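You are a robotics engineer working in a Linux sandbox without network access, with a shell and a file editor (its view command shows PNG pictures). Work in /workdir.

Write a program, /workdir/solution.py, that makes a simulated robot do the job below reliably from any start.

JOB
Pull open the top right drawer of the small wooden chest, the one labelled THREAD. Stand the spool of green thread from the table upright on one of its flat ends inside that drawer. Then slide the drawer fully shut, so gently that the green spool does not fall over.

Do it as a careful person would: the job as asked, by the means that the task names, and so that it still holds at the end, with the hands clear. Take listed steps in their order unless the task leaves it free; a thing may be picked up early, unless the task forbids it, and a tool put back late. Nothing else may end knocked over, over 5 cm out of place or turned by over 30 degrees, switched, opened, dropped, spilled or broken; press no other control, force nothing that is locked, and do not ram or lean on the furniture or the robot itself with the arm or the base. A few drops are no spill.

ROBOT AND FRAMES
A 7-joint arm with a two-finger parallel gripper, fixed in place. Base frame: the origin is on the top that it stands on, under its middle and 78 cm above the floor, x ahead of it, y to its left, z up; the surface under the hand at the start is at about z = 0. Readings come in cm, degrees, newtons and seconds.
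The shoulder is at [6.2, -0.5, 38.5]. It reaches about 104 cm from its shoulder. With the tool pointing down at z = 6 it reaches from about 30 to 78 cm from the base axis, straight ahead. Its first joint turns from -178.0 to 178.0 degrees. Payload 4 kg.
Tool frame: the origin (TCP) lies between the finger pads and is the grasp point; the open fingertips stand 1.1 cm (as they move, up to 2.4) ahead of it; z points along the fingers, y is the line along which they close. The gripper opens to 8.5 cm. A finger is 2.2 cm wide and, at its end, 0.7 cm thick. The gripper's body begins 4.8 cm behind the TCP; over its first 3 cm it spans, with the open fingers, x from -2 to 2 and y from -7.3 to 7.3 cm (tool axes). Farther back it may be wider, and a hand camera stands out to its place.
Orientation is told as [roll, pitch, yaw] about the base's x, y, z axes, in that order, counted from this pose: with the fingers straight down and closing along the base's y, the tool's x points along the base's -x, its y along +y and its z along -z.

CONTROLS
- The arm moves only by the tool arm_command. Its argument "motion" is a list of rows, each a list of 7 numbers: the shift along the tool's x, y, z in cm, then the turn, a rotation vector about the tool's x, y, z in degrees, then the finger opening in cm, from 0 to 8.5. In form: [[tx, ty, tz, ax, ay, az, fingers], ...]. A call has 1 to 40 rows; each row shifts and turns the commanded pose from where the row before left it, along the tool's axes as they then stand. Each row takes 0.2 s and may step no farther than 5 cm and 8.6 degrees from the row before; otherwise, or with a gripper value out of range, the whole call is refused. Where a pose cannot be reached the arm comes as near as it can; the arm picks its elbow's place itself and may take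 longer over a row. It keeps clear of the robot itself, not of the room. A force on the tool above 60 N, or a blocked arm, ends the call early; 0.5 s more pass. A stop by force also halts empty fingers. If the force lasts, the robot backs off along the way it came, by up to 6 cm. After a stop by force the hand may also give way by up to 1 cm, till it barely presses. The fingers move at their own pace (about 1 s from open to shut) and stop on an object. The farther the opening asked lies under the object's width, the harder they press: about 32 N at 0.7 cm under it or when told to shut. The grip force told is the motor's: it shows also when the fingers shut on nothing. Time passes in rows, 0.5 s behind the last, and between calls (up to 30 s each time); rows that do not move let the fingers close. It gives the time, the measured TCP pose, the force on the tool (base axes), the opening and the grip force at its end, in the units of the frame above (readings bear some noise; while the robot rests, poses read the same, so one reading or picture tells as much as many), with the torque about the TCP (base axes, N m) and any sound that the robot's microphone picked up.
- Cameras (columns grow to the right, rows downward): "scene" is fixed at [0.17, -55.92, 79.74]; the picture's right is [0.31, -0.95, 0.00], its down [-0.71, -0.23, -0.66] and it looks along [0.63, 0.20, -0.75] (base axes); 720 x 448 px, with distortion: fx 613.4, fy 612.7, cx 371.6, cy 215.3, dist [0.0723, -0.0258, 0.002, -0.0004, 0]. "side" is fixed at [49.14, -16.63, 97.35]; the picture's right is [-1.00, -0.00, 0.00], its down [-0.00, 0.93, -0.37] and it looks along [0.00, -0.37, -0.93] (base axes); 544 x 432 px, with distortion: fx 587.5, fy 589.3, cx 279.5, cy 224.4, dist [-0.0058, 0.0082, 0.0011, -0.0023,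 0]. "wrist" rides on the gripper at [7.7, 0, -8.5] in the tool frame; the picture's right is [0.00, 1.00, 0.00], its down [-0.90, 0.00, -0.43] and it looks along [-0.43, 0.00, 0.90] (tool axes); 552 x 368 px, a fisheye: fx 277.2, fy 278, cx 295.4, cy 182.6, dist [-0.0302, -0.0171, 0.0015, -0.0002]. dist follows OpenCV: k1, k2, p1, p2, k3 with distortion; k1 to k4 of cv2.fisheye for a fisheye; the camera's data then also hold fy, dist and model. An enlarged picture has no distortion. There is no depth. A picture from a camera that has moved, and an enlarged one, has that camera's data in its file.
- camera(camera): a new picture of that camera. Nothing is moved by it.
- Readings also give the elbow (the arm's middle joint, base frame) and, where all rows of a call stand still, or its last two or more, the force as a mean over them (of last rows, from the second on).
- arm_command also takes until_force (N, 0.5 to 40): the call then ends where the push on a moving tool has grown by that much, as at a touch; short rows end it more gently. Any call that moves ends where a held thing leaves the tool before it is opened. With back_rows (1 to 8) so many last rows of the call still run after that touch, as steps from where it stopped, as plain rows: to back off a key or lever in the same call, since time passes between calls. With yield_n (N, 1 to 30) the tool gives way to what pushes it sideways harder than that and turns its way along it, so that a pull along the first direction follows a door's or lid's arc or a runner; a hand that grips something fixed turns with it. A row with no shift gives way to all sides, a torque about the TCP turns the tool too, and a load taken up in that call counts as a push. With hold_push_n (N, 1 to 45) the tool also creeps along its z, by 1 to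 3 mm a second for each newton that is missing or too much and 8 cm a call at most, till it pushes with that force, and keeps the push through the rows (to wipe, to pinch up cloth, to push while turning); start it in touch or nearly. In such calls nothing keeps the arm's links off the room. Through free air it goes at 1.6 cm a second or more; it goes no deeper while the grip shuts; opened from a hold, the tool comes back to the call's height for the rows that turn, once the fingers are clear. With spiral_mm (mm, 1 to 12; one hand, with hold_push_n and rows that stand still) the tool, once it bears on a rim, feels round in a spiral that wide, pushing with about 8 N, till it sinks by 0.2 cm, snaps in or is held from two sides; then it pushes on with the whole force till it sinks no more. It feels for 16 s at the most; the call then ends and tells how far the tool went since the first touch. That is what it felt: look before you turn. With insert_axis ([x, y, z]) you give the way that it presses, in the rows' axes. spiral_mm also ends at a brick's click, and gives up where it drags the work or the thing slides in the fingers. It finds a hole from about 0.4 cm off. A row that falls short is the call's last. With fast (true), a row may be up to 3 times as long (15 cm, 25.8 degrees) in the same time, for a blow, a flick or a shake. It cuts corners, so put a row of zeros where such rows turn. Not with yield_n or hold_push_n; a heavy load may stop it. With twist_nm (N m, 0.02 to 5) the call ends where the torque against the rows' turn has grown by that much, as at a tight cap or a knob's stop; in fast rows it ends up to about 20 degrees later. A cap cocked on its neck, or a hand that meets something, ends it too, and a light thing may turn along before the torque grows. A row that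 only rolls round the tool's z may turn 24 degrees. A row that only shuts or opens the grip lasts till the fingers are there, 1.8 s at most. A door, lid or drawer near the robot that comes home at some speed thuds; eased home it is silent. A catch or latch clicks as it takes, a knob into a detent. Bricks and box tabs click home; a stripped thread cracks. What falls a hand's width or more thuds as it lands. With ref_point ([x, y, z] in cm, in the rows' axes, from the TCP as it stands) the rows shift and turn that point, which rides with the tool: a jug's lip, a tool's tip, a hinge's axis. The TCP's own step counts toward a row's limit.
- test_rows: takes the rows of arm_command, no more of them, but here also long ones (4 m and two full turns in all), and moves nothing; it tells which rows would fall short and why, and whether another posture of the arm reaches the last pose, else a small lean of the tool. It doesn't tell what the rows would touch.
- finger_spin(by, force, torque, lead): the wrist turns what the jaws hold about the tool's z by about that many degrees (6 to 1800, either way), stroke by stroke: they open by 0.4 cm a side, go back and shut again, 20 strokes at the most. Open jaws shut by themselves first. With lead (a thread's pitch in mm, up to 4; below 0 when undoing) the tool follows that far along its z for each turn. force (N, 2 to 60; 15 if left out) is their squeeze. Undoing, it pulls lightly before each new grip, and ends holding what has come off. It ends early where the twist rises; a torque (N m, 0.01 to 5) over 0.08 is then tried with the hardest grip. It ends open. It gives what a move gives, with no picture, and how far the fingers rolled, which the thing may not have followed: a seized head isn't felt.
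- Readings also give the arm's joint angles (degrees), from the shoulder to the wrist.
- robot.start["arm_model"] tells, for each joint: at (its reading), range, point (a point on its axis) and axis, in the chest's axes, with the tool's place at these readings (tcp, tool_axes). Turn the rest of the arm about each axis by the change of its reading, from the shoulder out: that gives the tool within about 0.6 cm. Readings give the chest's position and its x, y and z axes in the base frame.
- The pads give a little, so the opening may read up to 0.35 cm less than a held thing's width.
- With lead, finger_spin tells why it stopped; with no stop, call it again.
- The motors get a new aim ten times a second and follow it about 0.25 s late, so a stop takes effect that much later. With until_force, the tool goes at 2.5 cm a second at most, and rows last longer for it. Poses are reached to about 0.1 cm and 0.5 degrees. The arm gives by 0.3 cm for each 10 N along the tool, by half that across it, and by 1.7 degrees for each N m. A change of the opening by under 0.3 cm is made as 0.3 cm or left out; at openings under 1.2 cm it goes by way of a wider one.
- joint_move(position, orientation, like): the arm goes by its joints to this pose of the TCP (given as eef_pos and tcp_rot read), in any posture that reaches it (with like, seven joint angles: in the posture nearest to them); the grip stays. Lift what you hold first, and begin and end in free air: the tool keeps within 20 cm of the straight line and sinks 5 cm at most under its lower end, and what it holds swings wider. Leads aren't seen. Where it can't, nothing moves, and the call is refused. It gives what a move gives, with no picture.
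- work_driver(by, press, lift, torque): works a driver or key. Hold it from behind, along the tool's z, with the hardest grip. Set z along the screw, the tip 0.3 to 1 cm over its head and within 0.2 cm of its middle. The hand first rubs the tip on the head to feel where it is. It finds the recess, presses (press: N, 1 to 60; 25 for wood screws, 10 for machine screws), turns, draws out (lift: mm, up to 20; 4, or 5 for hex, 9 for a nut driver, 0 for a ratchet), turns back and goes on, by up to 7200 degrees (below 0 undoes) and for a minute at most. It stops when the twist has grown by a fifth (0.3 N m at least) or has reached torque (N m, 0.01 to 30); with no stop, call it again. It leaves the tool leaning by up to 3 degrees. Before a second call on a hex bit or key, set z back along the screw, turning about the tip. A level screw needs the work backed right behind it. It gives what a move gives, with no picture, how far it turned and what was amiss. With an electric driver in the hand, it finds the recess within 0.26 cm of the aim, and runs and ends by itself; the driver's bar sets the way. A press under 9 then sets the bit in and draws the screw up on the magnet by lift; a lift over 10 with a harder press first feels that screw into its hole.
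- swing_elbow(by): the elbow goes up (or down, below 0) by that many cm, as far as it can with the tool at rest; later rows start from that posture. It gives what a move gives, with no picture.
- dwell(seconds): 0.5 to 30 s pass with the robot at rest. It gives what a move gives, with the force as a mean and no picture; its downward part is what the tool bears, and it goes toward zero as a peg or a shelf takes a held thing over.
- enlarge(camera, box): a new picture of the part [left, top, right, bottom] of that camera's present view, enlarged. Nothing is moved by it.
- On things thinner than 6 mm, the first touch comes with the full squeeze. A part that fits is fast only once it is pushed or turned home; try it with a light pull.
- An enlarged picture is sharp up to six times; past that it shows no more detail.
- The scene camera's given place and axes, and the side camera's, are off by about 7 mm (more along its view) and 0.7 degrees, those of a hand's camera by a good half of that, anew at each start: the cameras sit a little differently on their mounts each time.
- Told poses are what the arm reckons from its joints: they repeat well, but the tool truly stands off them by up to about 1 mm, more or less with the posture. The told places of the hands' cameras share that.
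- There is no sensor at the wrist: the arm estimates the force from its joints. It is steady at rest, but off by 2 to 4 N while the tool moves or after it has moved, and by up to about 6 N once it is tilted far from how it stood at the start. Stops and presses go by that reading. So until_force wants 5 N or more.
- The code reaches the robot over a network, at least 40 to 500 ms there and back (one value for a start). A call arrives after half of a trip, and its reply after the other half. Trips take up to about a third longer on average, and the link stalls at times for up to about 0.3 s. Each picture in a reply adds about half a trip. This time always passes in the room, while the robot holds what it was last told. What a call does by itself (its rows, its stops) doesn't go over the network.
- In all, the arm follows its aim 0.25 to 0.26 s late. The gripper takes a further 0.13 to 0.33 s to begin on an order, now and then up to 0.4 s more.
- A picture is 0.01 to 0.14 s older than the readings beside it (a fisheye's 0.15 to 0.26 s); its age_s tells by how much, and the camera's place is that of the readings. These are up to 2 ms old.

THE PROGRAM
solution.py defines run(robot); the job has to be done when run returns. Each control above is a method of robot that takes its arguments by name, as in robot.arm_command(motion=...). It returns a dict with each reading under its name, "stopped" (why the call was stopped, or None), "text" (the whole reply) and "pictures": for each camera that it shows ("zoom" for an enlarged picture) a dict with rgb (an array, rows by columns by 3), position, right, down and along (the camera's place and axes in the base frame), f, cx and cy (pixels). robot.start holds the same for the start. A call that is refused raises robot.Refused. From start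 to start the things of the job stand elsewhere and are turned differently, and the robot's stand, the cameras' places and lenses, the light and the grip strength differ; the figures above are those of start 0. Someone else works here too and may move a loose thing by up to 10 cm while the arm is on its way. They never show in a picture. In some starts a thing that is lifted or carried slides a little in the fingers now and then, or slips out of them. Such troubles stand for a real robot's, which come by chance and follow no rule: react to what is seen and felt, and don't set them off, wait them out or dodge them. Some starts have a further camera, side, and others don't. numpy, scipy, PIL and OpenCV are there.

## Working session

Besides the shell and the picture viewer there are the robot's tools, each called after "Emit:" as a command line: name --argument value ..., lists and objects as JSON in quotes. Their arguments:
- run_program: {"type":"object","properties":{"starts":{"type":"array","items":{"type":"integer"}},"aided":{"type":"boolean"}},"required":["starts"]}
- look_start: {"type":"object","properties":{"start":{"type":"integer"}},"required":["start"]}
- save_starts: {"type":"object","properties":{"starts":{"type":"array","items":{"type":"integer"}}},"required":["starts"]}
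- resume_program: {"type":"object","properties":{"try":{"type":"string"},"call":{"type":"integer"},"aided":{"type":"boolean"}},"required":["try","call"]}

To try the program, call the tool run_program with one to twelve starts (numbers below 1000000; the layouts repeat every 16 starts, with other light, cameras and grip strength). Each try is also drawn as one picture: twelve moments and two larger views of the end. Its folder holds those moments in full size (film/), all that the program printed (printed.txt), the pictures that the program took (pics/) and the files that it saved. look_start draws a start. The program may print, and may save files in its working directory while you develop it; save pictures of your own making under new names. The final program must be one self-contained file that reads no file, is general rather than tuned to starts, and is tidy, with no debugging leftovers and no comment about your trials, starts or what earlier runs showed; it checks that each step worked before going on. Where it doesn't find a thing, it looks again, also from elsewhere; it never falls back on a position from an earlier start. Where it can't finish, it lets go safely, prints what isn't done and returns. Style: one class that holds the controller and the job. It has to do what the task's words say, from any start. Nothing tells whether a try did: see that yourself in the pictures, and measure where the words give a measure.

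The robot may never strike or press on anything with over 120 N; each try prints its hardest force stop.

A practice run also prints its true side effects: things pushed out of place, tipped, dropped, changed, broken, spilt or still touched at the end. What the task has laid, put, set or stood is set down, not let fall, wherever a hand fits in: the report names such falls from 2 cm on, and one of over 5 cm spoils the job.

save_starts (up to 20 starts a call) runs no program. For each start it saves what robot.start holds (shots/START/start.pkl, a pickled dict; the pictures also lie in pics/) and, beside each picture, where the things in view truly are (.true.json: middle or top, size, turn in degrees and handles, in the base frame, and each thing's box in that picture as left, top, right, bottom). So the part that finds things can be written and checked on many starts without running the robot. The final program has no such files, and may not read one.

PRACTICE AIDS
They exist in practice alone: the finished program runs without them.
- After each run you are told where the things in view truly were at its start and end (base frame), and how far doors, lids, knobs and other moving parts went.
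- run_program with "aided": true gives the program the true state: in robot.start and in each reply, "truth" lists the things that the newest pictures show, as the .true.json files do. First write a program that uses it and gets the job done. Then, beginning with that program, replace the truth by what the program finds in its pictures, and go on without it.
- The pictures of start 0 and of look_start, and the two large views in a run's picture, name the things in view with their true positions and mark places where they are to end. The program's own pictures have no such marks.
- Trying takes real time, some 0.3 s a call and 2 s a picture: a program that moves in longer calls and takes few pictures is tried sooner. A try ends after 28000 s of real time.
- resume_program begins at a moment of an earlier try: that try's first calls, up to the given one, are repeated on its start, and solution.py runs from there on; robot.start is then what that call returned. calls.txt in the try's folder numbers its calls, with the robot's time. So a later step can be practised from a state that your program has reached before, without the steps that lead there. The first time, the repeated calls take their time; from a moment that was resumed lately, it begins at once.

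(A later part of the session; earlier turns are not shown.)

```bash
cd /workdir && cat src/d_chest.py src/e_room.py
```

```text
    # ---------------------------------------------------------- the chest

    def set_frame(self, x, y, angle):
        self.origin = np.array([x, y, 0.0])
        self.axes = Rotation.from_euler("z", angle, degrees=True).as_matrix()

    def chest_guesses(self, views):
        """Rough frames of the chest, best first, from its outline and its colour."""
        self.set_frame(0.0, 0.0, 0.0)
        line = np.arange(-120.0, 120.1, 1.25)
        angles = np.arange(0.0, 180.0, 4.0)
        half = (CHEST_HIGH - CHEST_LOW)[:2] / 2
        x, y = np.meshgrid(*[np.arange(-20, 21) * 1.25] * 2)
        kernels = []
        for angle in np.radians(angles):
            gap = np.maximum(np.abs(x * np.cos(angle) + y * np.sin(angle)) - half[0],
                             np.abs(y * np.cos(angle) - x * np.sin(angle)) - half[1])
            inside = self.ramp(gap, 0.6, -0.6)
            ring = self.ramp(gap, 4.6, 3.4) - inside
            kernels.append(inside / inside.sum() - ring / ring.sum())
        total = np.zeros((len(angles), len(line), len(line)), np.float32)
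        for view in views:
            red, green, blue = np.moveaxis(np.log(cv2.blur(view.rgb, (3, 3)) + 4.0), -1, 0)
            hue = (red - green) / np.maximum(red - blue, 0.1)
            warmth = np.where((hue > 0.25) & (hue < 0.56), red - blue, 0.0).astype(np.float32)
            warmth = cv2.morphologyEx(warmth, cv2.MORPH_CLOSE, np.ones((9, 9)))
            layers = np.array([
                self.sample(view, np.dstack([warmth, np.ones_like(warmth)]),
                            self.grid(z * UP, ALONG, OUT, line, line))
                for z in (1.0, 5.0, 9.0, 13.0)])
            shown = layers[..., 1] > 0.99
            column = np.where(shown, layers[..., 0], 9.0).min(0)
            scores = []
            for level in (0.38, 0.48, 0.58):
                vote = (self.ramp(column, level - 0.05, level + 0.05) - 0.5) * shown.mean(0)
                scores.append([cv2.filter2D(vote.astype(np.float32), -1, k) for k in kernels])
            total += np.maximum(np.max(scores, axis=0), 0.0) ** 2
        guesses = []
        while len(guesses) < 3 and total.max() > 0.15:
            turn, row, col = np.unravel_index(total.argmax(), total.shape)
            middle, angle = np.array([line[col], line[row], 0.0]), angles[turn]
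            total[:, np.hypot(line[None] - middle[0], line[:, None] - middle[1]) < 14] = 0
            self.set_frame(0.0, 0.0, angle)
            if middle @ self.axes[:, 1] > 0:
                angle += 180.0
                self.set_frame(0.0, 0.0, angle)
            corner = middle - self.axes @ (CHEST_LOW + CHEST_HIGH) / 2
            guesses.append((corner[0], corner[1], angle))
        return guesses

    def label_map(self, view, centre, reach):
        """How well a pale label fits at offsets from a point of a drawer's front."""
        scale = 10
        size = (int(LABEL_SIZE[0] * scale) | 1, int(LABEL_SIZE[1] * scale) | 1)
        wide = (size[0] + scale, size[1] + scale)
        pad = (wide[0] // 2, wide[1] // 2)
        us, vs = (np.arange(-int(reach * scale) - p, int(reach * scale) + p + 1) / scale
                  for p in pad)
        patch = self.sample(view, view.rgb, self.grid(centre, ALONG, UP, us, vs))
        shown = patch.max(2) > 0
        if shown.mean() < 0.5:
            return np.zeros((len(vs) - 2 * pad[1], len(us) - 2 * pad[0]), np.float32)
        red, blue = patch[..., 0] + 1.0, patch[..., 2]
        wood = np.percentile((blue / red)[shown], 30)
        pale = np.clip((blue - wood * red) / np.median(red[shown]), 0.0, 0.35) / 0.35
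        pale = np.where(shown, pale, 1.0).astype(np.float32)
        inner, outer = (cv2.boxFilter(pale, -1, s, normalize=False) for s in (size, wide))
        fit = inner / np.prod(size) - (outer - inner) / (np.prod(wide) - np.prod(size))
        return cv2.GaussianBlur(fit, (0, 0), 1.0)[pad[1]:-pad[1], pad[0]:-pad[0]]

    @staticmethod
    def peak(scores):
        """The offset of a label map's top from its middle, and the top's height."""
        row, col = np.unravel_index(scores.argmax(), scores.shape)
        if not (0 < row < len(scores) - 1 and 0 < col < scores.shape[1] - 1):
            return np.zeros(3), 0.0
        across, up = (0.5 * (a - c) / min(a - 2 * b + c, -1e-9)
                      for a, b, c in (scores[row, col - 1:col + 2], scores[row - 1:row + 2, col]))
        middle = len(scores) // 2
        return np.array([col + across - middle, 0.0, row + up - middle]) / 10, scores[row, col]

    def find_labels(self, view, reach, shift=0.0):
        """The labels that a view shows near their places, as (point, pixel) pairs."""
        found = []
        for label in LABELS:
            offset, quality = self.peak(self.label_map(view, label + shift, reach))
            if quality > 0.35:
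                found.append((label, self.project(view, label + shift + offset)))
        return found

    def lock_on(self, view, guess):
        """Turn a rough frame into a good one by the pattern of the six labels."""
        options = []
        for turn in (0, -3, 3, -6, 6, -9, 9, -12, 12):
            self.set_frame(guess[0], guess[1], guess[2] + turn)
            maps = sum(cv2.GaussianBlur(self.label_map(view, label, 5.5), (0, 0), 3)
                       for label in LABELS)
            shift, quality = self.peak(maps)
            options.append((quality, turn, shift))
        _, turn, shift = max(options, key=lambda option: option[0])
        self.set_frame(guess[0], guess[1], guess[2] + turn)
        return self.fit_chest([view], 2.0, shift) and len(self.find_labels(view, 1.0)) >= 5

    def fit_chest(self, views, reach, shift=0.0):
        """Fit the chest's frame and the hand camera's mount to the labels seen."""
        seen = [(view, *map(np.array, zip(*found))) for view in views
                if (found := self.find_labels(view, reach, shift))]
        if not any(len(points) >= 4 for _, points, _ in seen):
            return False

        def misfit(values):
            self.set_frame(*values[:3])
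            self.mount = values[3:]
            return np.concatenate(
                [(self.project(view, points) - pixels).ravel() / 0.5
                 for view, points, pixels in seen] + [self.mount / 0.3])

        angle = np.degrees(np.arctan2(self.axes[1, 0], self.axes[0, 0]))
        best = least_squares(misfit, [*self.origin[:2], angle, *self.mount], loss="soft_l1")
        return np.percentile(np.abs(misfit(best.x)[:-6]), 70) < 3.0

    def find_chest(self):
        """Set the chest's frame; returns the pictures of the table in front of it."""
        views = [self.make_view(*item) for item in self.robot.start["pictures"].items()]
        start = np.degrees(np.arctan2(self.state["eef_pos"][1], self.state["eef_pos"][0]))
        for swing in (0, -45, 45, 90, -90, None):
            for guess in self.chest_guesses(views):
                self.set_frame(*guess)
                pose = self.view_pose(np.array([4.0, 2.0, 7.0]), 92, 45, 38)
                if pose is None or not self.travel(*pose):
                    continue
                views.append(self.look())
                if self.lock_on(views[-1], guess):
                    survey = [views[-1]] + self.survey(SEARCH_SPOTS[0])
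                    if self.fit_chest(survey, 1.5) and self.fit_chest(survey, 0.8):
                        return survey
                self.mount = np.zeros(6)
            if swing is not None:
                self.set_frame(0.0, 0.0, np.clip(start + swing, -150, 150))
                self.travel(np.array([52.0, 0.0, 38.0]), self.attitude(180, 35))
                views += [self.look(), self.look("scene")]
        raise Failure("the chest was not found")

    def measure_slide(self, view, expected):
        """Set how far the drawer stands open, by its label; tells whether that was seen."""
        for guess in [expected, *sorted(range(11), key=lambda slide: abs(slide - expected))]:
            label = LABELS[0] + guess * OUT
            offset, quality = self.peak(self.label_map(view, label, 1.2))
            if quality > 0.35 and abs(offset[0]) < 0.6:
                pixel = self.project(view, label + offset)
                self.slide = max(self.at_height(view, pixel, LABEL_HEIGHT)[0, 1], 0.0)
                return True
        self.slide = expected
        return False

    # ------------------------------------------------- room for the hand

    @staticmethod
    def fingertip(opening):
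        """How far the fingertips stand ahead of the TCP."""
        return np.sqrt(5.7 ** 2 - (opening / 2 - 0.5) ** 2) - 3.2

    def hand_boxes(self, opening):
        """The hand as boxes [low corner, high corner] in the tool's frame."""
        tip, side = self.fingertip(opening), opening / 2
        finger = np.array([
            [[-1.1, side, tip - 3.8], [1.1, side + 0.85, tip]],
            [[-1.4, side, tip - 6.0], [1.4, side + 1.6, tip - 3.2]],
            [[-1.0, side, tip - 6.4], [1.0, side + 3.2, tip - 4.1]],
            [[-2.0, 0.3 + side / 3, -7.5], [2.0, side + 1.2, tip - 4.8]],
            [[-1.0, side, -9.5], [1.0, 6.2 + side / 4, tip - 6.0]]])
        body = np.array([
            [[-2.0, -3.8, -8.0], [2.0, 3.8, -4.8]],
            [[-3.8, -3.8, -32.0], [3.8, 3.8, -6.8]],
            [[-5.5, -1.9, -11.3], [-3.0, 1.9, -7.2]],
            [[3.8, -1.8, -11.8], [10.0, 1.8, -7.0]],
            [[3.8, -4.7, -16.0], [8.2, 4.7, -12.2]]])
        return np.concatenate([finger, np.sort(finger * [1, -1, 1], axis=1), body])

    @staticmethod
    def corners(boxes):
        picks = np.array(list(product((0, 1), repeat=3)))
        return np.asarray(boxes)[:, picks, np.arange(3)]

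    def drawer_boxes(self, slide):
        """The chest, its knobs and the walls of the THREAD drawer, as boxes."""
        knob = np.array([[-0.9, -KNOB[1], -0.9], [0.9, 0.55, 0.9]]) + KNOB
        drawer = np.array([
            [[-6.0, -0.6, 7.2], [6.0, 0.0, 13.1]],
            [[-5.7, -14.0, 7.2], [5.7, 0.0, DRAWER_FLOOR]],
            [[-5.7, -14.0, 7.2], [-DRAWER_INNER, 0.0, 12.6]],
            [[DRAWER_INNER, -14.0, 7.2], [5.7, 0.0, 12.6]], knob]) + slide * OUT
        others = [knob + label - LABELS[0] for label in LABELS[1:]]
        return np.array([[CHEST_LOW, CHEST_HIGH], *drawer, *others])

    @staticmethod
    def gaps(points, boxes):
        """Each point's distance from the nearest box."""
        beyond = np.maximum(boxes[:, None, 0] - points, points - boxes[:, None, 1])
        return np.linalg.norm(np.maximum(beyond, 0.0), axis=2).min(0)

    @staticmethod
    def first_hit(place, ways, boxes):
        """How far rays go before they meet one of the boxes."""
        far = np.full(len(ways), np.inf)
        for box in boxes:
            spans = (box[:, None] - place) / np.where(np.abs(ways) < 1e-9, 1e-9, ways)
            enter, leave = spans.min(0).max(1), spans.max(0).min(1)
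            far = np.where((enter < leave) & (enter > 0), np.minimum(far, enter), far)
        return far

    def open_pixels(self, view, spool=None):
        """A mask of the pixels that show neither the fingers nor the given spool."""
        mask = np.ones(view.rgb.shape[:2], np.uint8)
        solids = [] if spool is None else [self.rims(spool, SPOOL_RADIUS + 0.25, -2.4, 2.4)]
        if view.name == "wrist":
            place, axes = self.pose(view.state)
            for box in self.corners(self.hand_boxes(view.state["gripper_width"])[:11]):
                edges = np.linspace(box[:, None], box[None], 5).reshape(-1, 3)
                solids.append(place + edges @ axes.T)
            rows, cols = np.indices(mask.shape)
            off_centre = np.hypot(cols - view.data["cx"], rows - view.data["cy"])
            mask[off_centre > 0.98 * view.data["f"]] = 0
        for solid in solids:
            pixels = self.project(view, solid)
            pixels = pixels[pixels[:, 0] != UNSEEN]
            if len(pixels) > 2:
                cv2.fillConvexPoly(mask, cv2.convexHull(np.int32(pixels.round())), 0)
        return mask

    def colour_images(self, views, table, spool):
        """Each view as brightness, two tints and a mask, matched to the first view."""
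        images = []
        for view in views:
            red, green, blue = cv2.split(np.log(cv2.GaussianBlur(view.rgb, (0, 0), 1.0) + 25.0))
            mask = cv2.erode(self.open_pixels(view, spool), np.ones((5, 5)))
            images.append(np.dstack([0.12 * (red + green + blue), red - green, green - blue, mask]))
        flats = [self.sample(view, image, table) for view, image in zip(views, images)]
        for image, flat in zip(images[1:], flats[1:]):
            both = (flat[..., 3] > 0.99) & (flats[0][..., 3] > 0.99)
            if both.any():
                image[..., :3] += np.median((flats[0] - flat)[both], axis=0)[:3]
        return images

    @staticmethod
    def unlike(first, second):
        """The colour gap between two such images; -1 where one of them is masked."""
        gap = np.linalg.norm(first[..., :3] - second[..., :3], axis=-1)
        return np.where((first[..., 3] > 0.99) & (second[..., 3] > 0.99), gap, -1.0)

    def odd_pixels(self, view, image, views, images):
        """Where a view shows something else than the others do on the table and the chest."""
        rows, cols = np.indices(image.shape[:2])[:, ::2, ::2]
        place, ways = self.eye(view)[0], self.rays(view, np.dstack([cols, rows]))
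        solid = self.first_hit(place, ways, self.drawer_boxes(self.slide))
        gaps = []
        for height in (0.0, 0.65):
            far = np.minimum(solid, (height - place[2]) / np.minimum(ways[:, 2], -0.02))
            spots = (place + ways * far[:, None]).reshape(*rows.shape, 3)
            gaps.append(np.sort([self.unlike(image[::2, ::2], self.sample(*other, spots))
                                 for other in zip(views, images)], axis=0)[-2])
        return cv2.resize(np.min(gaps, axis=0).astype(np.float32), image.shape[1::-1])

    def filled(self, views, table, heights, spool):
        """The highest of these heights at which something stands over each spot, or 0.

        A point counts as filled if nearly all views see the same colour at it, and
        that colour is neither the spool's nor that of what lies behind it. Points
        well above the spool may hide it, so for them it is not masked out.
        """
        images = self.colour_images(views, table, spool if heights[0] < 2 * SPOOL_HALF else None)
        odd = [self.odd_pixels(*pair, views, images) for pair in zip(views, images)]
        for view, image, gaps in zip(views, images, odd):
            own = (self.greenness(view.rgb) > 0.6) | (np.abs(image[..., 1:3]).max(2) < 0.15)
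            gaps[own & (self.open_pixels(view, spool) == 0)] = 0.0
        tops = np.zeros(table.shape[:2])
        for z in heights:
            layers = np.array([self.sample(*pair, table + z * UP) for pair in zip(views, images)])
            strange = np.array([self.sample(*pair, table + z * UP) > 0.055
                                for pair in zip(views, odd)])
            agree = np.max([((np.abs(self.unlike(layers, layer)) < 0.085) & strange).sum(0)
                            for layer in layers], axis=0)
            solid = agree >= np.maximum(3, 0.75 * (layers[..., 3] > 0.99).sum(0))
            tops[cv2.morphologyEx(np.uint8(solid), cv2.MORPH_OPEN, np.ones((2, 2))) > 0] = z
        return tops

    def bare_spots(self, views, table, spool):
        """Spots in front of the chest with plain table wood all round them."""
        images = self.colour_images(views, table, spool)
        flats = np.array([self.sample(*pair, table) for pair in zip(views, images)])
        shown = flats[..., 3] > 0.99
        tint = flats[..., 1] + flats[..., 2]
        warm = shown & (tint > 0.15) & (tint < 0.45) & (table[..., 1] > 2)
        if not warm.any():
            return self.bare
        wood = np.abs(self.unlike(flats, np.median(flats[warm], axis=0))) < 0.14
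        bare = np.uint8(wood.sum(0) >= np.maximum(2, 0.5 * shown.sum(0)))
        bare = cv2.erode(bare, cv2.getStructuringElement(cv2.MORPH_ELLIPSE, (13, 13)),
                         borderValue=0)
        return table[::4, ::4][(bare > 0)[::4, ::4] & (table[::4, ::4, 1] > 4)]

    def map_table(self, views, spool):
        """Note the tops of the things around spool and drawer, and the bare spots there."""
        line = np.arange(-24.0, 24.1, 0.4)
        table = self.grid((spool.centre * [1, 1, 0] + 16 * OUT) / 2, ALONG, OUT, line, line)
        heights = np.maximum(self.filled(views, table, np.arange(1.5, 6.6, 0.5), spool),
                             self.filled(views, table, np.arange(7.0, 12.1, 0.5), spool))
        tops = (table + heights[..., None] * UP)[heights > 0]
        boxes = self.drawer_boxes(self.slide)
        tops = tops[self.gaps(tops, boxes[:1]) > 2.3]
        tops = tops[self.gaps(tops, boxes) > 1.3]
        if self.slide > 1.0:
            # The open drawer blurs the map around it, so the earlier map holds there.
            drawer = boxes[1:6] * [[1, 1, 0], [1, 1, 2]]
            tops = np.concatenate([tops[self.gaps(tops, drawer) > 4.5],
                                   self.clutter[self.gaps(self.clutter, drawer) <= 4.5]])
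        self.clutter = tops
        self.bare = self.bare_spots(views, table, spool)

    def map_drawer(self, view, spool):
        """Note the other things in the drawer: all that is not of its floor's colour."""
        floor = self.grid(DRAWER_FLOOR * UP, ALONG, OUT, np.arange(-4.8, 4.81, 0.3),
                          np.arange(-1.5, self.slide - 1.0, 0.3))
        flat = self.sample(view, self.colour_images([view], floor, spool)[0], floor)
        shown = flat[..., 3] > 0.99
        if shown.any():
            tint = flat[..., 1:3] - np.median(flat[shown], axis=0)[1:3]
            odd = np.uint8(shown & (np.linalg.norm(tint, axis=2) > 0.17))
            odd = cv2.morphologyEx(odd, cv2.MORPH_OPEN, np.ones((3, 3)))
            self.contents = floor[odd > 0] + 2 * SPOOL_HALF * UP - self.slide * OUT
```

```bash
cd /workdir && cat src/f_spool.py src/g_plan.py
```

```text
    # ---------------------------------------------------------- the spool

    @staticmethod
    def unit(vector):
        return vector / np.linalg.norm(vector)

    def rims(self, spool, radius, low, high):
        """Points on the two rims of a cylinder on a spool's axis."""
        x, y, z = spool.axis
        first = self.unit(np.array([-y, x, 0.0] if abs(z) < 0.8 else [0.0, -z, y]))
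        second = np.array([[0, -z, y], [z, 0, -x], [-y, x, 0]]) @ first
        ring = spool.centre + radius * CIRCLE @ [first, second]
        return np.concatenate([ring + low * spool.axis, ring + high * spool.axis])

    def greenness(self, rgb):
        red, green, blue = cv2.split(np.log(rgb + 10.0))
        warm_shade = 0.3 * np.clip(green - blue - 0.2, 0.0, 0.4)
        return self.ramp(np.minimum(green - red + warm_shade, green - blue), 0.04, 0.22)

    def crop(self, view, centre, masked=True):
        """A view's surroundings of a point, as votes for thread, flange and hole."""
        place = self.eye(view)[0]
        distance = np.linalg.norm(centre - place)
        ahead = (centre - place) / distance
        right = self.unit(np.cross(self.eye(view)[1][1], ahead))
        axes = np.array([right, np.cross(ahead, right), ahead])
        line = np.arange(-CROP_HALF, CROP_HALF + 1) / CROP_SCALE
        plane = self.grid(centre, axes[0], axes[1], line, line)
        rgb = self.sample(view, view.rgb, plane)
        shown = rgb.max(2) > 0
        if masked:
            if not hasattr(view, "open"):
                view.open = self.open_pixels(view)
            ways = (plane[::2, ::2] - place).reshape(-1, 3) / distance
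            clear = self.first_hit(place, ways, self.drawer_boxes(self.slide)) > distance - 2.0
            clear = cv2.resize(np.uint8(clear).reshape(CROP_HALF + 1, -1), shown.shape)
            shown &= (self.sample(view, view.open, plane) > 0) & (clear > 0)
        logs = np.log(rgb + 10.0)
        green = self.greenness(rgb)
        white = self.ramp(np.ptp(logs, axis=2), 0.24, 0.12) * self.ramp(rgb.mean(2), 45, 80)
        pit = cv2.morphologyEx(logs.mean(2), cv2.MORPH_BLACKHAT, np.ones((13, 13)))
        hole = self.ramp(pit, 0.1, 0.45)
        votes = np.array([0 * green, green - 0.45, 0.6 * (white - 0.5), 3.0 * (hole - 0.3)])
        return SimpleNamespace(place=place, axes=axes, focal=distance * CROP_SCALE,
                               shown=shown, green=green, hole=hole, votes=votes * shown)

    def draw(self, crop, spool):
        """A spool as a crop would show it: 1 thread, 2 flange, 3 hole."""
        if (crop.place - spool.centre) @ spool.axis < 0:
            spool = Spool(spool.centre, -spool.axis)
        parts = np.zeros(crop.shown.shape, np.uint8)
        for part, radius, low, high in ((2, SPOOL_RADIUS, -SPOOL_HALF, -THREAD_HALF),
                                        (1, THREAD_RADIUS, -THREAD_HALF, THREAD_HALF),
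                                        (2, SPOOL_RADIUS, THREAD_HALF, SPOOL_HALF),
                                        (3, HOLE_RADIUS, SPOOL_HALF, SPOOL_HALF)):
            if part == 3 and (crop.place - spool.centre) @ spool.axis < 3 * SPOOL_HALF:
                break
            local = (self.rims(spool, radius - 0.03, low, high) - crop.place) @ crop.axes.T
            pixels = local[:, :2] / np.maximum(local[:, 2:], 1.0) * crop.focal + CROP_HALF
            cv2.fillConvexPoly(parts, cv2.convexHull(np.int32(pixels * 16)), part, shift=4)
        return parts

    def support(self, crops, spool):
        """The sum of the votes that a spool gets, in square cm."""
        total = 0.0
        for crop in crops:
            parts = self.draw(crop, spool)
            total += sum(crop.votes[part][parts == part].sum() for part in (1, 2, 3))
        return total / CROP_SCALE ** 2

    def likeness(self, crop, spool):
        """How well a crop shows a spool (1 at best), and how much thread it shows of it.

        Green that runs on beyond the outline, and print on a flange, speak against it.
        """
        parts = self.draw(crop, spool)
        ideal = np.array([0.0, 0.55, 0.3, 1.0])[parts][crop.shown].sum()
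        patches = cv2.connectedComponents(np.uint8(crop.green > 0.6))[1]
        joined = np.isin(patches, patches[parts == 1]) & (patches > 0)
        stray = (joined & (cv2.dilate(parts, np.ones((7, 7))) == 0)).sum()
        plain = cv2.erode(np.uint8((parts == 2) & crop.shown), np.ones((7, 7))) > 0
        score = (self.support([crop], spool) * CROP_SCALE ** 2
                 - 0.6 * stray - 0.8 * crop.hole[plain].sum())
        thread = crop.green[(parts == 1) & crop.shown].sum() / CROP_SCALE ** 2
        return score / max(ideal, 1.8 * CROP_SCALE ** 2), thread

    def fit_spool(self, crops, spool, shifts, spins=(), step=0.8, finest=0.03):
        """Shift and turn a spool, in the given ways, till it fits the crops best."""
        best = self.support(crops, spool)
        while step > finest:
            trials = [Spool(spool.centre + size * shift, spool.axis)
                      for shift in shifts for size in (step, -step)]
            for spin, size in product(spins, (step, -step)):
                axis = self.unit(spool.axis + size * np.cross(spin, spool.axis) / 3.0)
                trials += [Spool(spool.centre + end * (spool.axis - axis), axis)
                           for end in (0.0, SPOOL_HALF, -SPOOL_HALF)]
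            scores = [self.support(crops, trial) for trial in trials]
            if max(scores) > best + 1e-4:
                best, spool = max(scores), trials[int(np.argmax(scores))]
            else:
                step /= 2
        return best, spool

    def in_drawer(self, point):
        return (abs(point[0]) < DRAWER_INNER and self.slide - 14 < point[1] < self.slide
                and DRAWER_FLOOR < point[2] < CHEST_HIGH[2] - 1)

    @staticmethod
    def upright(spool):
        return abs(spool.axis[2]) > np.cos(np.radians(14))

    def green_spots(self, view):
        """Places where a spool would account for a green patch of a view."""
        green = np.uint8(self.greenness(cv2.blur(view.rgb, (2, 2))) > 0.6) & self.open_pixels(view)
        _, _, stats, middles = cv2.connectedComponentsWithStats(green)
        spots = []
        for area, middle in zip(stats[1:, cv2.CC_STAT_AREA], middles[1:]):
            if area < 8:
                continue
            for floor in (0.0, DRAWER_FLOOR):
                spot = self.at_height(view, middle, floor + 1.8)[0]
                size = area * (np.linalg.norm(spot - self.eye(view)[0]) / view.data["f"]) ** 2
                near = np.linalg.norm(spot[:2] - [0.0, 15.0]) < 55
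                if 0.7 < size < 18 and (self.in_drawer(spot) if floor else near):
                    spots.append((size, spot, floor))
        return sorted(spots, key=lambda spot: -spot[0])[:6]

    def first_fits(self, view):
        """The spools, standing or lying, that one view may show."""
        for _, spot, floor in self.green_spots(view):
            crop = self.crop(view, spot)
            above = np.array([spot[0], spot[1], floor])
            lying = [Spool(above + SPOOL_RADIUS * UP, np.array([np.cos(a), np.sin(a), 0.0]))
                     for a in np.radians([0, 30, 60, 90, 120, 150])]
            lying.sort(key=lambda spool: -self.support([crop], spool))
            fits = [self.fit_spool([crop], spool, (ALONG, OUT), (UP,), finest=0.15)
                    for spool in lying[:3]]
            standing = Spool(above + SPOOL_HALF * UP, UP)
            for _, spool in (self.fit_spool([crop], standing, (ALONG, OUT), finest=0.15),
                             max(fits, key=lambda fit: fit[0])):
                likeness = self.likeness(crop, spool)[0]
                if likeness > 0.3:
                    yield likeness, spool, crop.axes[2]

    def base(self, spool):
        """The height of a spool's lowest point."""
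        return self.rims(spool, SPOOL_RADIUS, -SPOOL_HALF, SPOOL_HALF)[:, 2].min()

    def settle(self, crops, spool):
        """A fitted spool, put on its floor if it is nearly there; None if it cannot rest so."""
        floor = DRAWER_FLOOR if self.in_drawer(spool.centre) else 0.0
        lift = self.base(spool) - floor
        if not -0.5 < lift < 2.6:
            return None
        if lift > 0.42:
            return spool
        return self.fit_level(crops, Spool(spool.centre - lift * UP, spool.axis), 0.2)

    def fit_level(self, crops, spool, step):
        spins = () if self.upright(spool) else (UP,)
        return self.fit_spool(crops, spool, (ALONG, OUT), spins, step)[1]

    def spot_spool(self, views, witnesses=2):
        """The green spool as at least so many of the views show it, or None."""
        guesses = sorted((fit for view in views for fit in self.first_fits(view)),
                         key=lambda fit: -fit[0])
        tried, found = [], []
        for _, spool, ray in guesses:
            if len(tried) == 6 or any(np.linalg.norm(spool.centre - other.centre) < 1.2
                                      and abs(spool.axis @ other.axis) > 0.85 for other in tried):
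                continue
            tried.append(spool)
            crops = [self.crop(view, spool.centre) for view in views]
            if witnesses > 1:
                spins = () if self.upright(spool) else (UP,)
                spool = self.fit_spool(crops, spool, (ALONG, OUT, ray), spins)[1]
                spool = self.settle(crops, spool)
            if spool is None:
                continue
            likeness, thread = np.array([self.likeness(crop, spool) for crop in crops]).T
            good = likeness > 0.4
            if good.sum() >= witnesses and thread[good].max() > 0.9:
                found.append((np.maximum(likeness, -0.2).sum(), spool))
        return max(found, key=lambda fit: fit[0])[1] if found else None

    def track_spool(self, spool):
        """The spool in a new picture, or None if it is no longer about where it was."""
        crop = self.crop(self.look(), spool.centre)
        if crop.shown[self.draw(crop, spool) > 0].mean() < 0.5:
            return spool
        seen = self.fit_level([crop], spool, 0.4)
        stayed = np.linalg.norm(seen.centre - spool.centre) < 0.8 and seen.axis @ spool.axis > 0.96
        return seen if stayed and self.likeness(crop, seen)[0] > 0.35 else None

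    def look_into_drawer(self):
        pose = self.view_pose(np.array([0.0, self.slide / 2, DRAWER_FLOOR]), 100, 85, 22)
        if pose is None or not self.travel(*pose):
            raise Failure("the drawer cannot be looked into")
        return self.look()

    def search(self, target, views=None):
        """Look for the spool around a place, and map the things near it once it is found."""
        views = views or self.survey(target)
        inside = [self.look_into_drawer()] if self.is_open() else []
        spool = self.spot_spool(views + inside)
        hint = spool or self.spot_spool(views + inside + [self.look("scene")], witnesses=1)
        if hint and not (spool and np.linalg.norm(spool.centre - target) < 17):
            views = views + self.survey(hint.centre)
            spool = self.spot_spool(views + inside)
        if spool and len(views) > 2:
            self.map_table(views, spool)
        if spool and inside:
            self.map_drawer(inside[0], spool)
        return spool

    def find_spool(self, views=None):
        """Find the spool; if need be, shut the drawer that may hide it and look all round."""
        spool = self.search(SEARCH_SPOTS[0], views)
        if spool is None and self.is_open():
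            self.slide_drawer(0.0)
        for target in SEARCH_SPOTS:
            spool = spool or self.search(target)
        if spool is None:
            raise Failure("the green spool was not found")
        return spool

    # -------------------------------------------------------- the planner

    def scene(self, slide, inside=False):
        """What the hand must not touch: boxes, and points on their edges and on loose things."""
        boxes = self.drawer_boxes(slide)
        if inside:
            boxes = np.delete(boxes, 2, axis=0)
        points = [np.linspace(a, b, int(2 * np.abs(a - b).sum()) + 2)
                  for box in self.corners(boxes) for a, b in combinations(box, 2)
                  if (a != b).sum() == 1]
        points += [self.contents + slide * OUT - depth * UP for depth in range(4)]
        points += [self.clutter[self.clutter[:, 2] > depth] - depth * UP for depth in range(12)]
        return boxes, np.concatenate(points)

    def lowest(self, axes, opening):
        """The height of the hand's lowest corner over the TCP."""
        return (self.corners(self.hand_boxes(opening)) @ axes[2]).min()

    @staticmethod
    def route(place, way):
        """Waypoints from a working place, first along a way and then up to the free air."""
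        near = place + 6.0 * way
        return np.array([place, near, [near[0], near[1], max(near[2], TRAVEL_HEIGHT)]])

    def room(self, route, axes, opening, scene, needed):
        """The least gap between hand, held spool and scene on a route; stops under needed."""
        boxes, points = scene
        points = points[np.linalg.norm(points - route[0] + 6 * axes[:, 2], axis=1) < 22]
        hand = self.hand_boxes(opening)
        corners = self.corners(hand).reshape(-1, 3) @ axes.T
        least = np.inf
        for place in np.concatenate([np.linspace(*route[:2], 5), np.linspace(*route[1:], 6)[1:]]):
            gaps = [self.gaps(place + corners, boxes), self.gaps((points - place) @ axes, hand)]
            if self.held:
                centre = place + axes @ self.held.centre
                gaps += [np.linalg.norm(points - centre, axis=1) - 1.9,
                         self.gaps(centre[None], boxes) - 1.9]
            least = min(least, np.concatenate(gaps).min())
            if least < needed:
                break
        return least

    def choose(self, options, scene, least=SNUG):
        """The plan whose room outweighs its cost most, or None if none has the least room."""
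        best, top = None, -np.inf
        for cost, place, axes, opening in sorted(options, key=lambda option: option.cost):
            for way in (UP, -axes[:, 2]):
                needed = max(least, top + cost + 0.02)
                route = self.route(place, way)
                wrist = place - self.hand_length * axes[:, 2]
                if needed < AMPLE and wrist[1] > -5 and all(self.reachable(p, axes) for p in route):
                    room = min(self.room(route, axes, opening, scene, needed), AMPLE)
                    if room >= needed:
                        best, top = Plan(route, axes, opening, room), room - cost
        return best

    def standing_grasps(self, spool, leans):
        """Ways to take a standing spool near its top, best with the wrist leaning a little."""
        pad = spool.centre + 1.75 * UP
        for turn, lean, opening in product(range(-120, 121, 15), leans, (5.0, 4.3)):
            axes = self.attitude(self.bearing(pad) + turn, lean)
            cost = abs(lean - 20) / 50 + abs(turn + 15) / 400 + (5.0 - opening) / 5
            yield Option(cost, pad - 0.55 * axes[:, 2], axes, opening)

    def lying_grasps(self, spool):
        """Ways to take a lying spool, best leaning so far that a quarter turn stands it up."""
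        along = np.degrees(np.arctan2(spool.axis[1], spool.axis[0]))
        across = [(0.0, 55), (0.1, -35), (0.2, 48), (0.9, 20), (0.9, 0), (1.0, -15), (1.0, 35)]
        ways = [(cost, along + turn, lean, opening) for (cost, lean), turn, opening
                in product(across, (0, 180), (5.0, 4.0))]
        ways += [(1.2, along + turn, lean, opening) for lean, turn, opening
                 in product((0, 20, -15, 35), (90, -90), (6.3, 5.4))]
        for cost, heading, lean, opening in ways:
            axes = self.attitude(heading, lean)
            place = spool.centre - 1.5 * axes[:, 2]
            place[2] = max(place[2], self.base(spool) + 0.3 - self.lowest(axes, 2.6))
            yield Option(cost - opening / 10, place, axes, opening)

    def plan_grasp(self, spool, slide, leans=ALL_LEANS):
        """How to take the spool while the drawer stands so far open, or None."""
        options = (self.standing_grasps(spool, leans) if self.upright(spool)
                   else self.lying_grasps(spool))
        return self.choose(options, self.scene(slide, self.in_drawer(spool.centre)))

    def settings(self, spots, standing):
        """Ways to set the held spool down, standing or lying, on (cost, spot) pairs."""
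        hand = self.pose()[1]
        axis = hand @ self.held.axis
        width = self.state["gripper_width"]
        for goal in (UP, -UP) if standing else (self.unit(axis * [1, 1, 0]),):
            normal = np.cross(axis, goal) + 1e-9
            tilt = self.unit(normal) * np.arccos(np.clip(axis @ goal, -1, 1))
            level = Rotation.from_rotvec(tilt).as_matrix() @ hand
            height = -self.base(Spool(level @ self.held.centre, goal))
            if level[2, 2] > -0.4 or height + self.lowest(level, width) < 0.05:
                continue
            for (cost, spot), turn in product(spots, range(-120, 121, 15)):
                spin = self.bearing(spot) + turn - self.heading(level)
                axes = Rotation.from_euler("z", spin, degrees=True).as_matrix() @ level
                place = spot - (axes @ self.held.centre) * [1, 1, 0] + height * UP
                aim = self.unit(self.to_shoulder(spot) * [1, 1, 0]) @ axes @ self.held.axis
                awkward = abs(turn + 15) / 400 + (0.0 if standing else 3 * (1 - abs(aim)))
                yield Option(cost + awkward, place, axes, width + 1.4)

    def plan_in_drawer(self):
        """How to stand the held spool in the open drawer, or None."""
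        spots = [(0.06 * np.hypot(x, y - 4.8), np.array([x, self.slide - y, DRAWER_FLOOR]))
                 for x, y in product((0.0, -1.2, 1.2, -2.4, 2.4), (3.2, 4.0, 4.8, 5.6, 6.8))]
        return self.choose(self.settings(spots, True), self.scene(self.slide, True), 0.5)

    def plan_on_table(self):
        """How to set the held spool on bare table, clear of the open drawer, or None."""
        scene = self.scene(DRAWER_OPEN)
        spots = [(0.3 * max(7.0 - np.linalg.norm((scene[1] - spot)[:, :2], axis=1).min(), 0.0)
                  + np.linalg.norm(spot - SEARCH_SPOTS[0]) / 12, spot) for spot in self.bare
                 if self.gaps(spot[None] + 8 * UP, scene[0])[0] > 3]
        spots = sorted(spots, key=lambda spot: spot[0])[:16]
        plan = self.choose(self.settings(spots, True), scene)
        if plan is None and abs(self.pose()[1][2] @ self.held.axis) < 0.7:
            plan = self.choose(self.settings(spots, False), scene)
        return plan
```

```bash
cd /workdir && cat src/h_steps.py src/z_run.py; cat dev2.py; cat lg.sh; cat dv2.py
```

```text
    # --------------------------------------------------------- the drawer

    def is_open(self):
        return self.slide > DRAWER_OPEN - 1.0

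    def knob_plan(self):
        """How to take the knob, from above its front and clear of loose things."""
        options = []
        for lean in (45, 35, 55, 25):
            axes = self.attitude(90, lean)
            place = KNOB + self.slide * OUT - 1.85 * axes[:, 2]
            route = self.route(place, -axes[:, 2])
            if all(self.reachable(place + (end - self.slide) * OUT, axes) for end in (0, DRAWER_OPEN)):
                hand = self.hand_boxes(4.5)
                pulled = place + (DRAWER_OPEN - self.slide) * OUT
                room = self.gaps((self.clutter - pulled) @ axes, hand).min(initial=FAIR)
                options.append(Plan(route, axes, 4.5, room))
        if not options:
            raise Failure("the drawer's knob is out of reach")
        return max(options, key=lambda plan: plan.room)

    def push_home(self, shut):
        """Ease the gripped knob in, slowly at the end, till the drawer meets its stop."""
        if self.pose()[0][1] > shut[1] + 1.0:
            self.move(shut + 0.8 * OUT, step=0.4, yield_n=8, until_force=35)
        for force in (10, 20, 35):
            here = self.pose()[0]
            self.move([here[0], shut[1] - 0.7, here[2]], step=0.15, until_force=force)
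            if self.pose()[0][1] < shut[1] + 0.3:
                break

    def slide_drawer(self, goal):
        """Take the knob, slide the drawer open or shut, let go and check by the label."""
        for _ in range(4):
            plan = self.knob_plan()
            self.grip(plan.opening)
            expected = self.slide
            if (self.travel(plan.route[2], plan.axes) and self.move(plan.route[1], plan.axes, 1.5)
                    and self.move(plan.route[0], plan.axes, 0.7, until_force=15)
                    and abs(self.grip(0.0, yield_n=5) - KNOB_WIDTH) < 0.4):
                start = self.pose()[0]
                if goal > self.slide:
                    self.move(start + (goal - self.slide) * OUT, step=0.6, yield_n=8)
                else:
                    self.push_home(start - self.slide * OUT)
                expected = float(np.clip(self.slide + self.pose()[0][1] - start[1], 0, DRAWER_OPEN))
            self.grip(plan.opening)
            self.move(self.pose()[0] - 6.0 * plan.axes[:, 2], plan.axes, 1.0)
            seen = self.measure_slide(self.look(), expected)
            if not seen and self.travel(self.pose()[0] + [0.0, 8.0, 5.0], plan.axes):
                seen = self.measure_slide(self.look(), expected)
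            if seen and (self.is_open() if goal else self.slide < 0.25):
                return
        raise Failure("the drawer does not " + ("open" if goal else "shut"))

    # ------------------------------------------------- handling the spool

    def rise(self, plan):
        """Leave a working place along a plan's route."""
        for point in plan.route[1:]:
            for _ in range(2):
                if self.pose()[0][2] < point[2] - 0.6:
                    self.move(point, plan.axes, 1.2)

    def still_held(self):
        """Whether the spool is in the hand; a picture tells where it has slid to."""
        if not 2.2 < self.grip(0.0) < 5.0:
            self.held = None
            return False
        place, axes = self.pose()
        spool = Spool(place + axes @ self.held.centre, axes @ self.held.axis)
        crop = self.crop(self.look(), spool.centre, masked=False)
        moved = self.fit_spool([crop], spool, axes.T, step=0.4)[1]
        turned = self.fit_spool([crop], moved, axes.T, (axes[:, 1],), step=0.4)[1]
        seen = turned if turned.axis @ spool.axis < np.cos(np.radians(9)) else moved
        if self.likeness(crop, seen)[0] > 0.35:
            self.held = Spool((seen.centre - place) @ axes * [1, 0, 1], seen.axis @ axes)
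        return True

    def pick(self, spool, plan):
        """Take the spool and lift it, looking on the way whether it is still there."""
        self.grip(plan.opening)
        seen = spool if self.travel(plan.route[2], plan.axes) else None
        for point, step in ((plan.route[1], 1.5), (plan.route[0], 0.6), (None, 0.0)):
            seen = seen and self.track_spool(seen)
            if seen and step and not self.move(point + seen.centre - spool.centre, plan.axes,
                                               step, until_force=12):
                seen = None
        if seen:
            place, axes = self.pose()
            width = 2 * (SPOOL_HALF if abs(axes[:, 1] @ seen.axis) > 0.7 else SPOOL_RADIUS)
            if abs(self.grip(0.0) - width) < 0.5:
                self.held = Spool((seen.centre - place) @ axes * [1, 0, 1], seen.axis @ axes)
                self.taken = plan._replace(route=plan.route + place - plan.route[0])
            else:
                self.grip(plan.opening)
        self.rise(plan)
        return self.held is not None and self.still_held()

    def touch_down(self, plan):
        """Lower the held spool till it bears on what is under it."""
        place = plan.route[0]
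        way = self.unit(plan.route[1] - place)
        if self.move(plan.route[1], plan.axes, 1.0, until_force=10):
            self.move(place + 1.8 * way, plan.axes, 0.5, until_force=10)
        for _ in range(4):
            height = self.pose()[0][2]
            if self.state["gripper_width"] < 2.2:
                break
            self.move(place - 0.9 * UP, plan.axes, 0.15, until_force=6)
            if self.pose()[0][2] < place[2] + 0.3 or height - self.pose()[0][2] < 0.3:
                break

    def put_down(self, planner):
        """Carry the spool to a planned place and set it down; returns where, if it got there."""
        plan = planner()
        for _ in range(3):
            if plan is None:
                return None
            before = self.held
            arrived = self.travel(plan.route[2], plan.axes)
            if not self.still_held():
                return None
            if (arrived and np.linalg.norm(self.held.centre - before.centre) < 0.5
                    and self.held.axis @ before.axis > 0.99):
                return self.release(plan)
            plan = planner()
        return None

    def release(self, plan):
        """Set the spool down from over a plan's place and let go; returns where it is."""
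        self.touch_down(plan)
        place, axes = self.pose()
        centre = place + axes @ self.held.centre if self.grip(0.0) > 2.2 else None
        self.held = None
        if centre is not None:
            self.grip(plan.opening)
        self.rise(plan)
        return centre

    def put_back(self):
        """Set the spool down, if it is still held, where it was taken from."""
        if self.held:
            self.travel(self.taken.route[2], self.taken.axes)
            self.release(self.taken)

    # ------------------------------------------------------------ the job

    def store_spool(self, views):
        """Open the drawer and stand the spool in it.

        A spool that lies, or that the open drawer would hem in, is first stood on
        bare table. Each round begins with a new look at where the spool is.
        """
        stored = None
        for _ in range(12):
            spool = self.find_spool(views)
            views = None
            if (stored is not None and self.is_open() and self.upright(spool)
                    and np.linalg.norm(spool.centre - stored) < 1.5):
                return
            plan = self.plan_grasp(spool, self.slide)
            if self.slide > 1.0 and not self.in_drawer(spool.centre):
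                shut = self.plan_grasp(spool, 0.0)
                if not plan or (shut and plan.room < min(0.8, shut.room - 0.1)):
                    self.slide_drawer(0.0)
                    continue
            if plan and self.upright(spool) and not self.is_open():
                opened = self.plan_grasp(spool, DRAWER_OPEN, DRAWER_LEANS)
                if opened and opened.room > min(FAIR, plan.room - 0.1):
                    self.slide_drawer(DRAWER_OPEN)
                    self.map_drawer(self.look_into_drawer(), None)
                    plan = opened
            stored = None
            if plan and self.pick(spool, plan):
                if self.is_open():
                    stored = self.put_down(self.plan_in_drawer)
                if self.held:
                    self.put_down(self.plan_on_table)
                self.put_back()
        raise Failure("the green spool could not be stood in the drawer")

    def clear_away(self):
        """Let go of whatever is held and leave the hand in the free air."""
        self.put_back()
        if self.opening == 0.0:
            self.grip(min(self.state["gripper_width"] + 2.0, 8.5))
        place = self.pose()[0]
        self.move([place[0], place[1], max(place[2], TRAVEL_HEIGHT + 3)], step=1.5)

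    def run(self):
        undone = "opening the drawer, standing the green spool in it and shutting it"
        try:
            views = self.find_chest()
            self.measure_slide(views[0], 0.0)
            self.store_spool(views)
            undone = "shutting the drawer"
            self.slide_drawer(0.0)
            print("The green spool stands in the THREAD drawer, and the drawer is shut.")
        except (Failure, self.robot.Refused) as error:
            print(f"Not done: {undone} ({error}).")
        self.clear_away()


def run(robot):
    SpoolJob(robot).run()

def run(robot):
    import pickle, time, functools
    np.set_printoptions(precision=2,suppress=True,linewidth=200)
    j=SpoolJob(robot); log=[]; t0=time.time()
    def fmt(r):
        if isinstance(r,Plan): return 'Plan(%s head %.0f lean %.0f way %s op %.1f room %.2f)'%(r.route[0],j.heading(r.axes),np.degrees(np.arcsin(r.axes[2,0])),(r.route[1]-r.route[0])/6,r.opening,r.room)
        if isinstance(r,(list,)): return 'list%d'%len(r)
        if isinstance(r,np.ndarray) and r.size>6: return 'arr%s'%(r.shape,)
        if isinstance(r,tuple) and not isinstance(r,Spool): return str([fmt(a) for a in r])
        return str(r).replace('array','')
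    def wrap(name,extra=lambda:''):
        f=getattr(j,name)
        @functools.wraps(f)
        def g(*a,**k):
            t=time.process_time(); r=f(*a,**k)
            line='%.0fs %s -> %s %s cpu%.1f'%(j.state['time'],name,fmt(r),extra(),time.process_time()-t)
            log.append(line); open('log.txt','w').write('\n'.join(log)+'\n')
            return r
        setattr(j,name,g)
    for n in ('spot_spool','track_spool','plan_grasp','plan_in_drawer','plan_on_table','knob_plan','pick','release'): wrap(n)
    wrap('map_table',lambda:'%d %d'%(len(j.clutter),len(j.bare))); wrap('map_drawer',lambda:'%d %s %s'%(len(j.contents),j.contents.min(0,initial=99),j.contents.max(0,initial=-99)))
    wrap('find_chest',lambda:'%s %.1f %s'%(j.origin,np.degrees(np.arctan2(j.axes[1,0],j.axes[0,0])),j.mount))
    wrap('measure_slide',lambda:'%.2f'%j.slide); wrap('still_held',lambda:fmt(j.held)); wrap('touch_down',lambda:str(j.pose()[0])); wrap('push_home',lambda:str(j.pose()[0]))
    wrap('unflip',lambda:str(np.array(j.state['joint angles']).round()))
    mv=j.move
    def move(place,*a,**k):
        r=mv(place,*a,**k)
        if not r or j.state.get('sound'): log.append('   move %s at %s %s %s F%s w%.2f %s %s'%(np.array(place),j.pose()[0],k,str(j.state['stopped'])[:70],np.array(j.state['force']),j.state['gripper_width'],j.state.get('sound',''),'' if j.state['stopped'] else np.array(j.state['joint angles']).round()))
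        return r
    j.move=move
    views=[]; lk=j.look
    def look(*a):
        v=lk(*a); views.append((v.name,v.data,{k:x for k,x in v.state.items() if k not in('pictures','arm_model')},j.slide,j.held and tuple(j.held))); log.append('   pic %d'%(len(views)-1)); return v
    j.look=look
    try: j.run()
    finally:
        open('log.txt','w').write('\n'.join(log).replace('\n   pic',' #')+'\n')
        pickle.dump((robot.start,views,j.origin,j.axes,j.mount,j.clutter,j.bare,j.contents),open('views.pkl','wb'))
#!/bin/bash
# compact log of runs
for r in "$@"; do echo "== $r"; grep -v "map_table\|knob_plan\|track_spool -> Spool\|^   pic" runs/$r/log.txt | sed 's/ cpu[0-9.]*//; s/ # [0-9]*\( # [0-9]*\)* # \([0-9]*\)$/ #..\2/; s/way \[0. 0. 1.\] //; s/Spool(centre=//; s/axis=//; s/stopped in row [0-9]*: //; s/the force on the tool changed by as much as was a[a-z ;]*/touch /; s/  */ /g' | cut -c1-150; done
from geo import *
import cur, types, time
from mont import mont
from dv import show
from t_map import topview
def loadrun(run):
    st,vs,o,A,m,cl,bare,cont=pickle.load(open(f'runs/{run}/views.pkl','rb'))
    j=cur.SpoolJob(types.SimpleNamespace(start=st)); j.origin,j.axes,j.mount=o,A,m; views=[]
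    for n,d,s,sl,h in vs: j.state=s; v=j.make_view(n,d); v.slide=sl; v.held=h; views.append(v)
    j.clutter,j.bare,j.contents=cl,bare,cont
    return j,views
def fmt(j,r): return r and 'Plan(%s head %.0f lean %.0f way %s op %.1f room %.2f)'%(r.route[0],j.heading(r.axes),np.degrees(np.arcsin(r.axes[2,0])),(r.route[1]-r.route[0])/6,r.opening,r.room)
```

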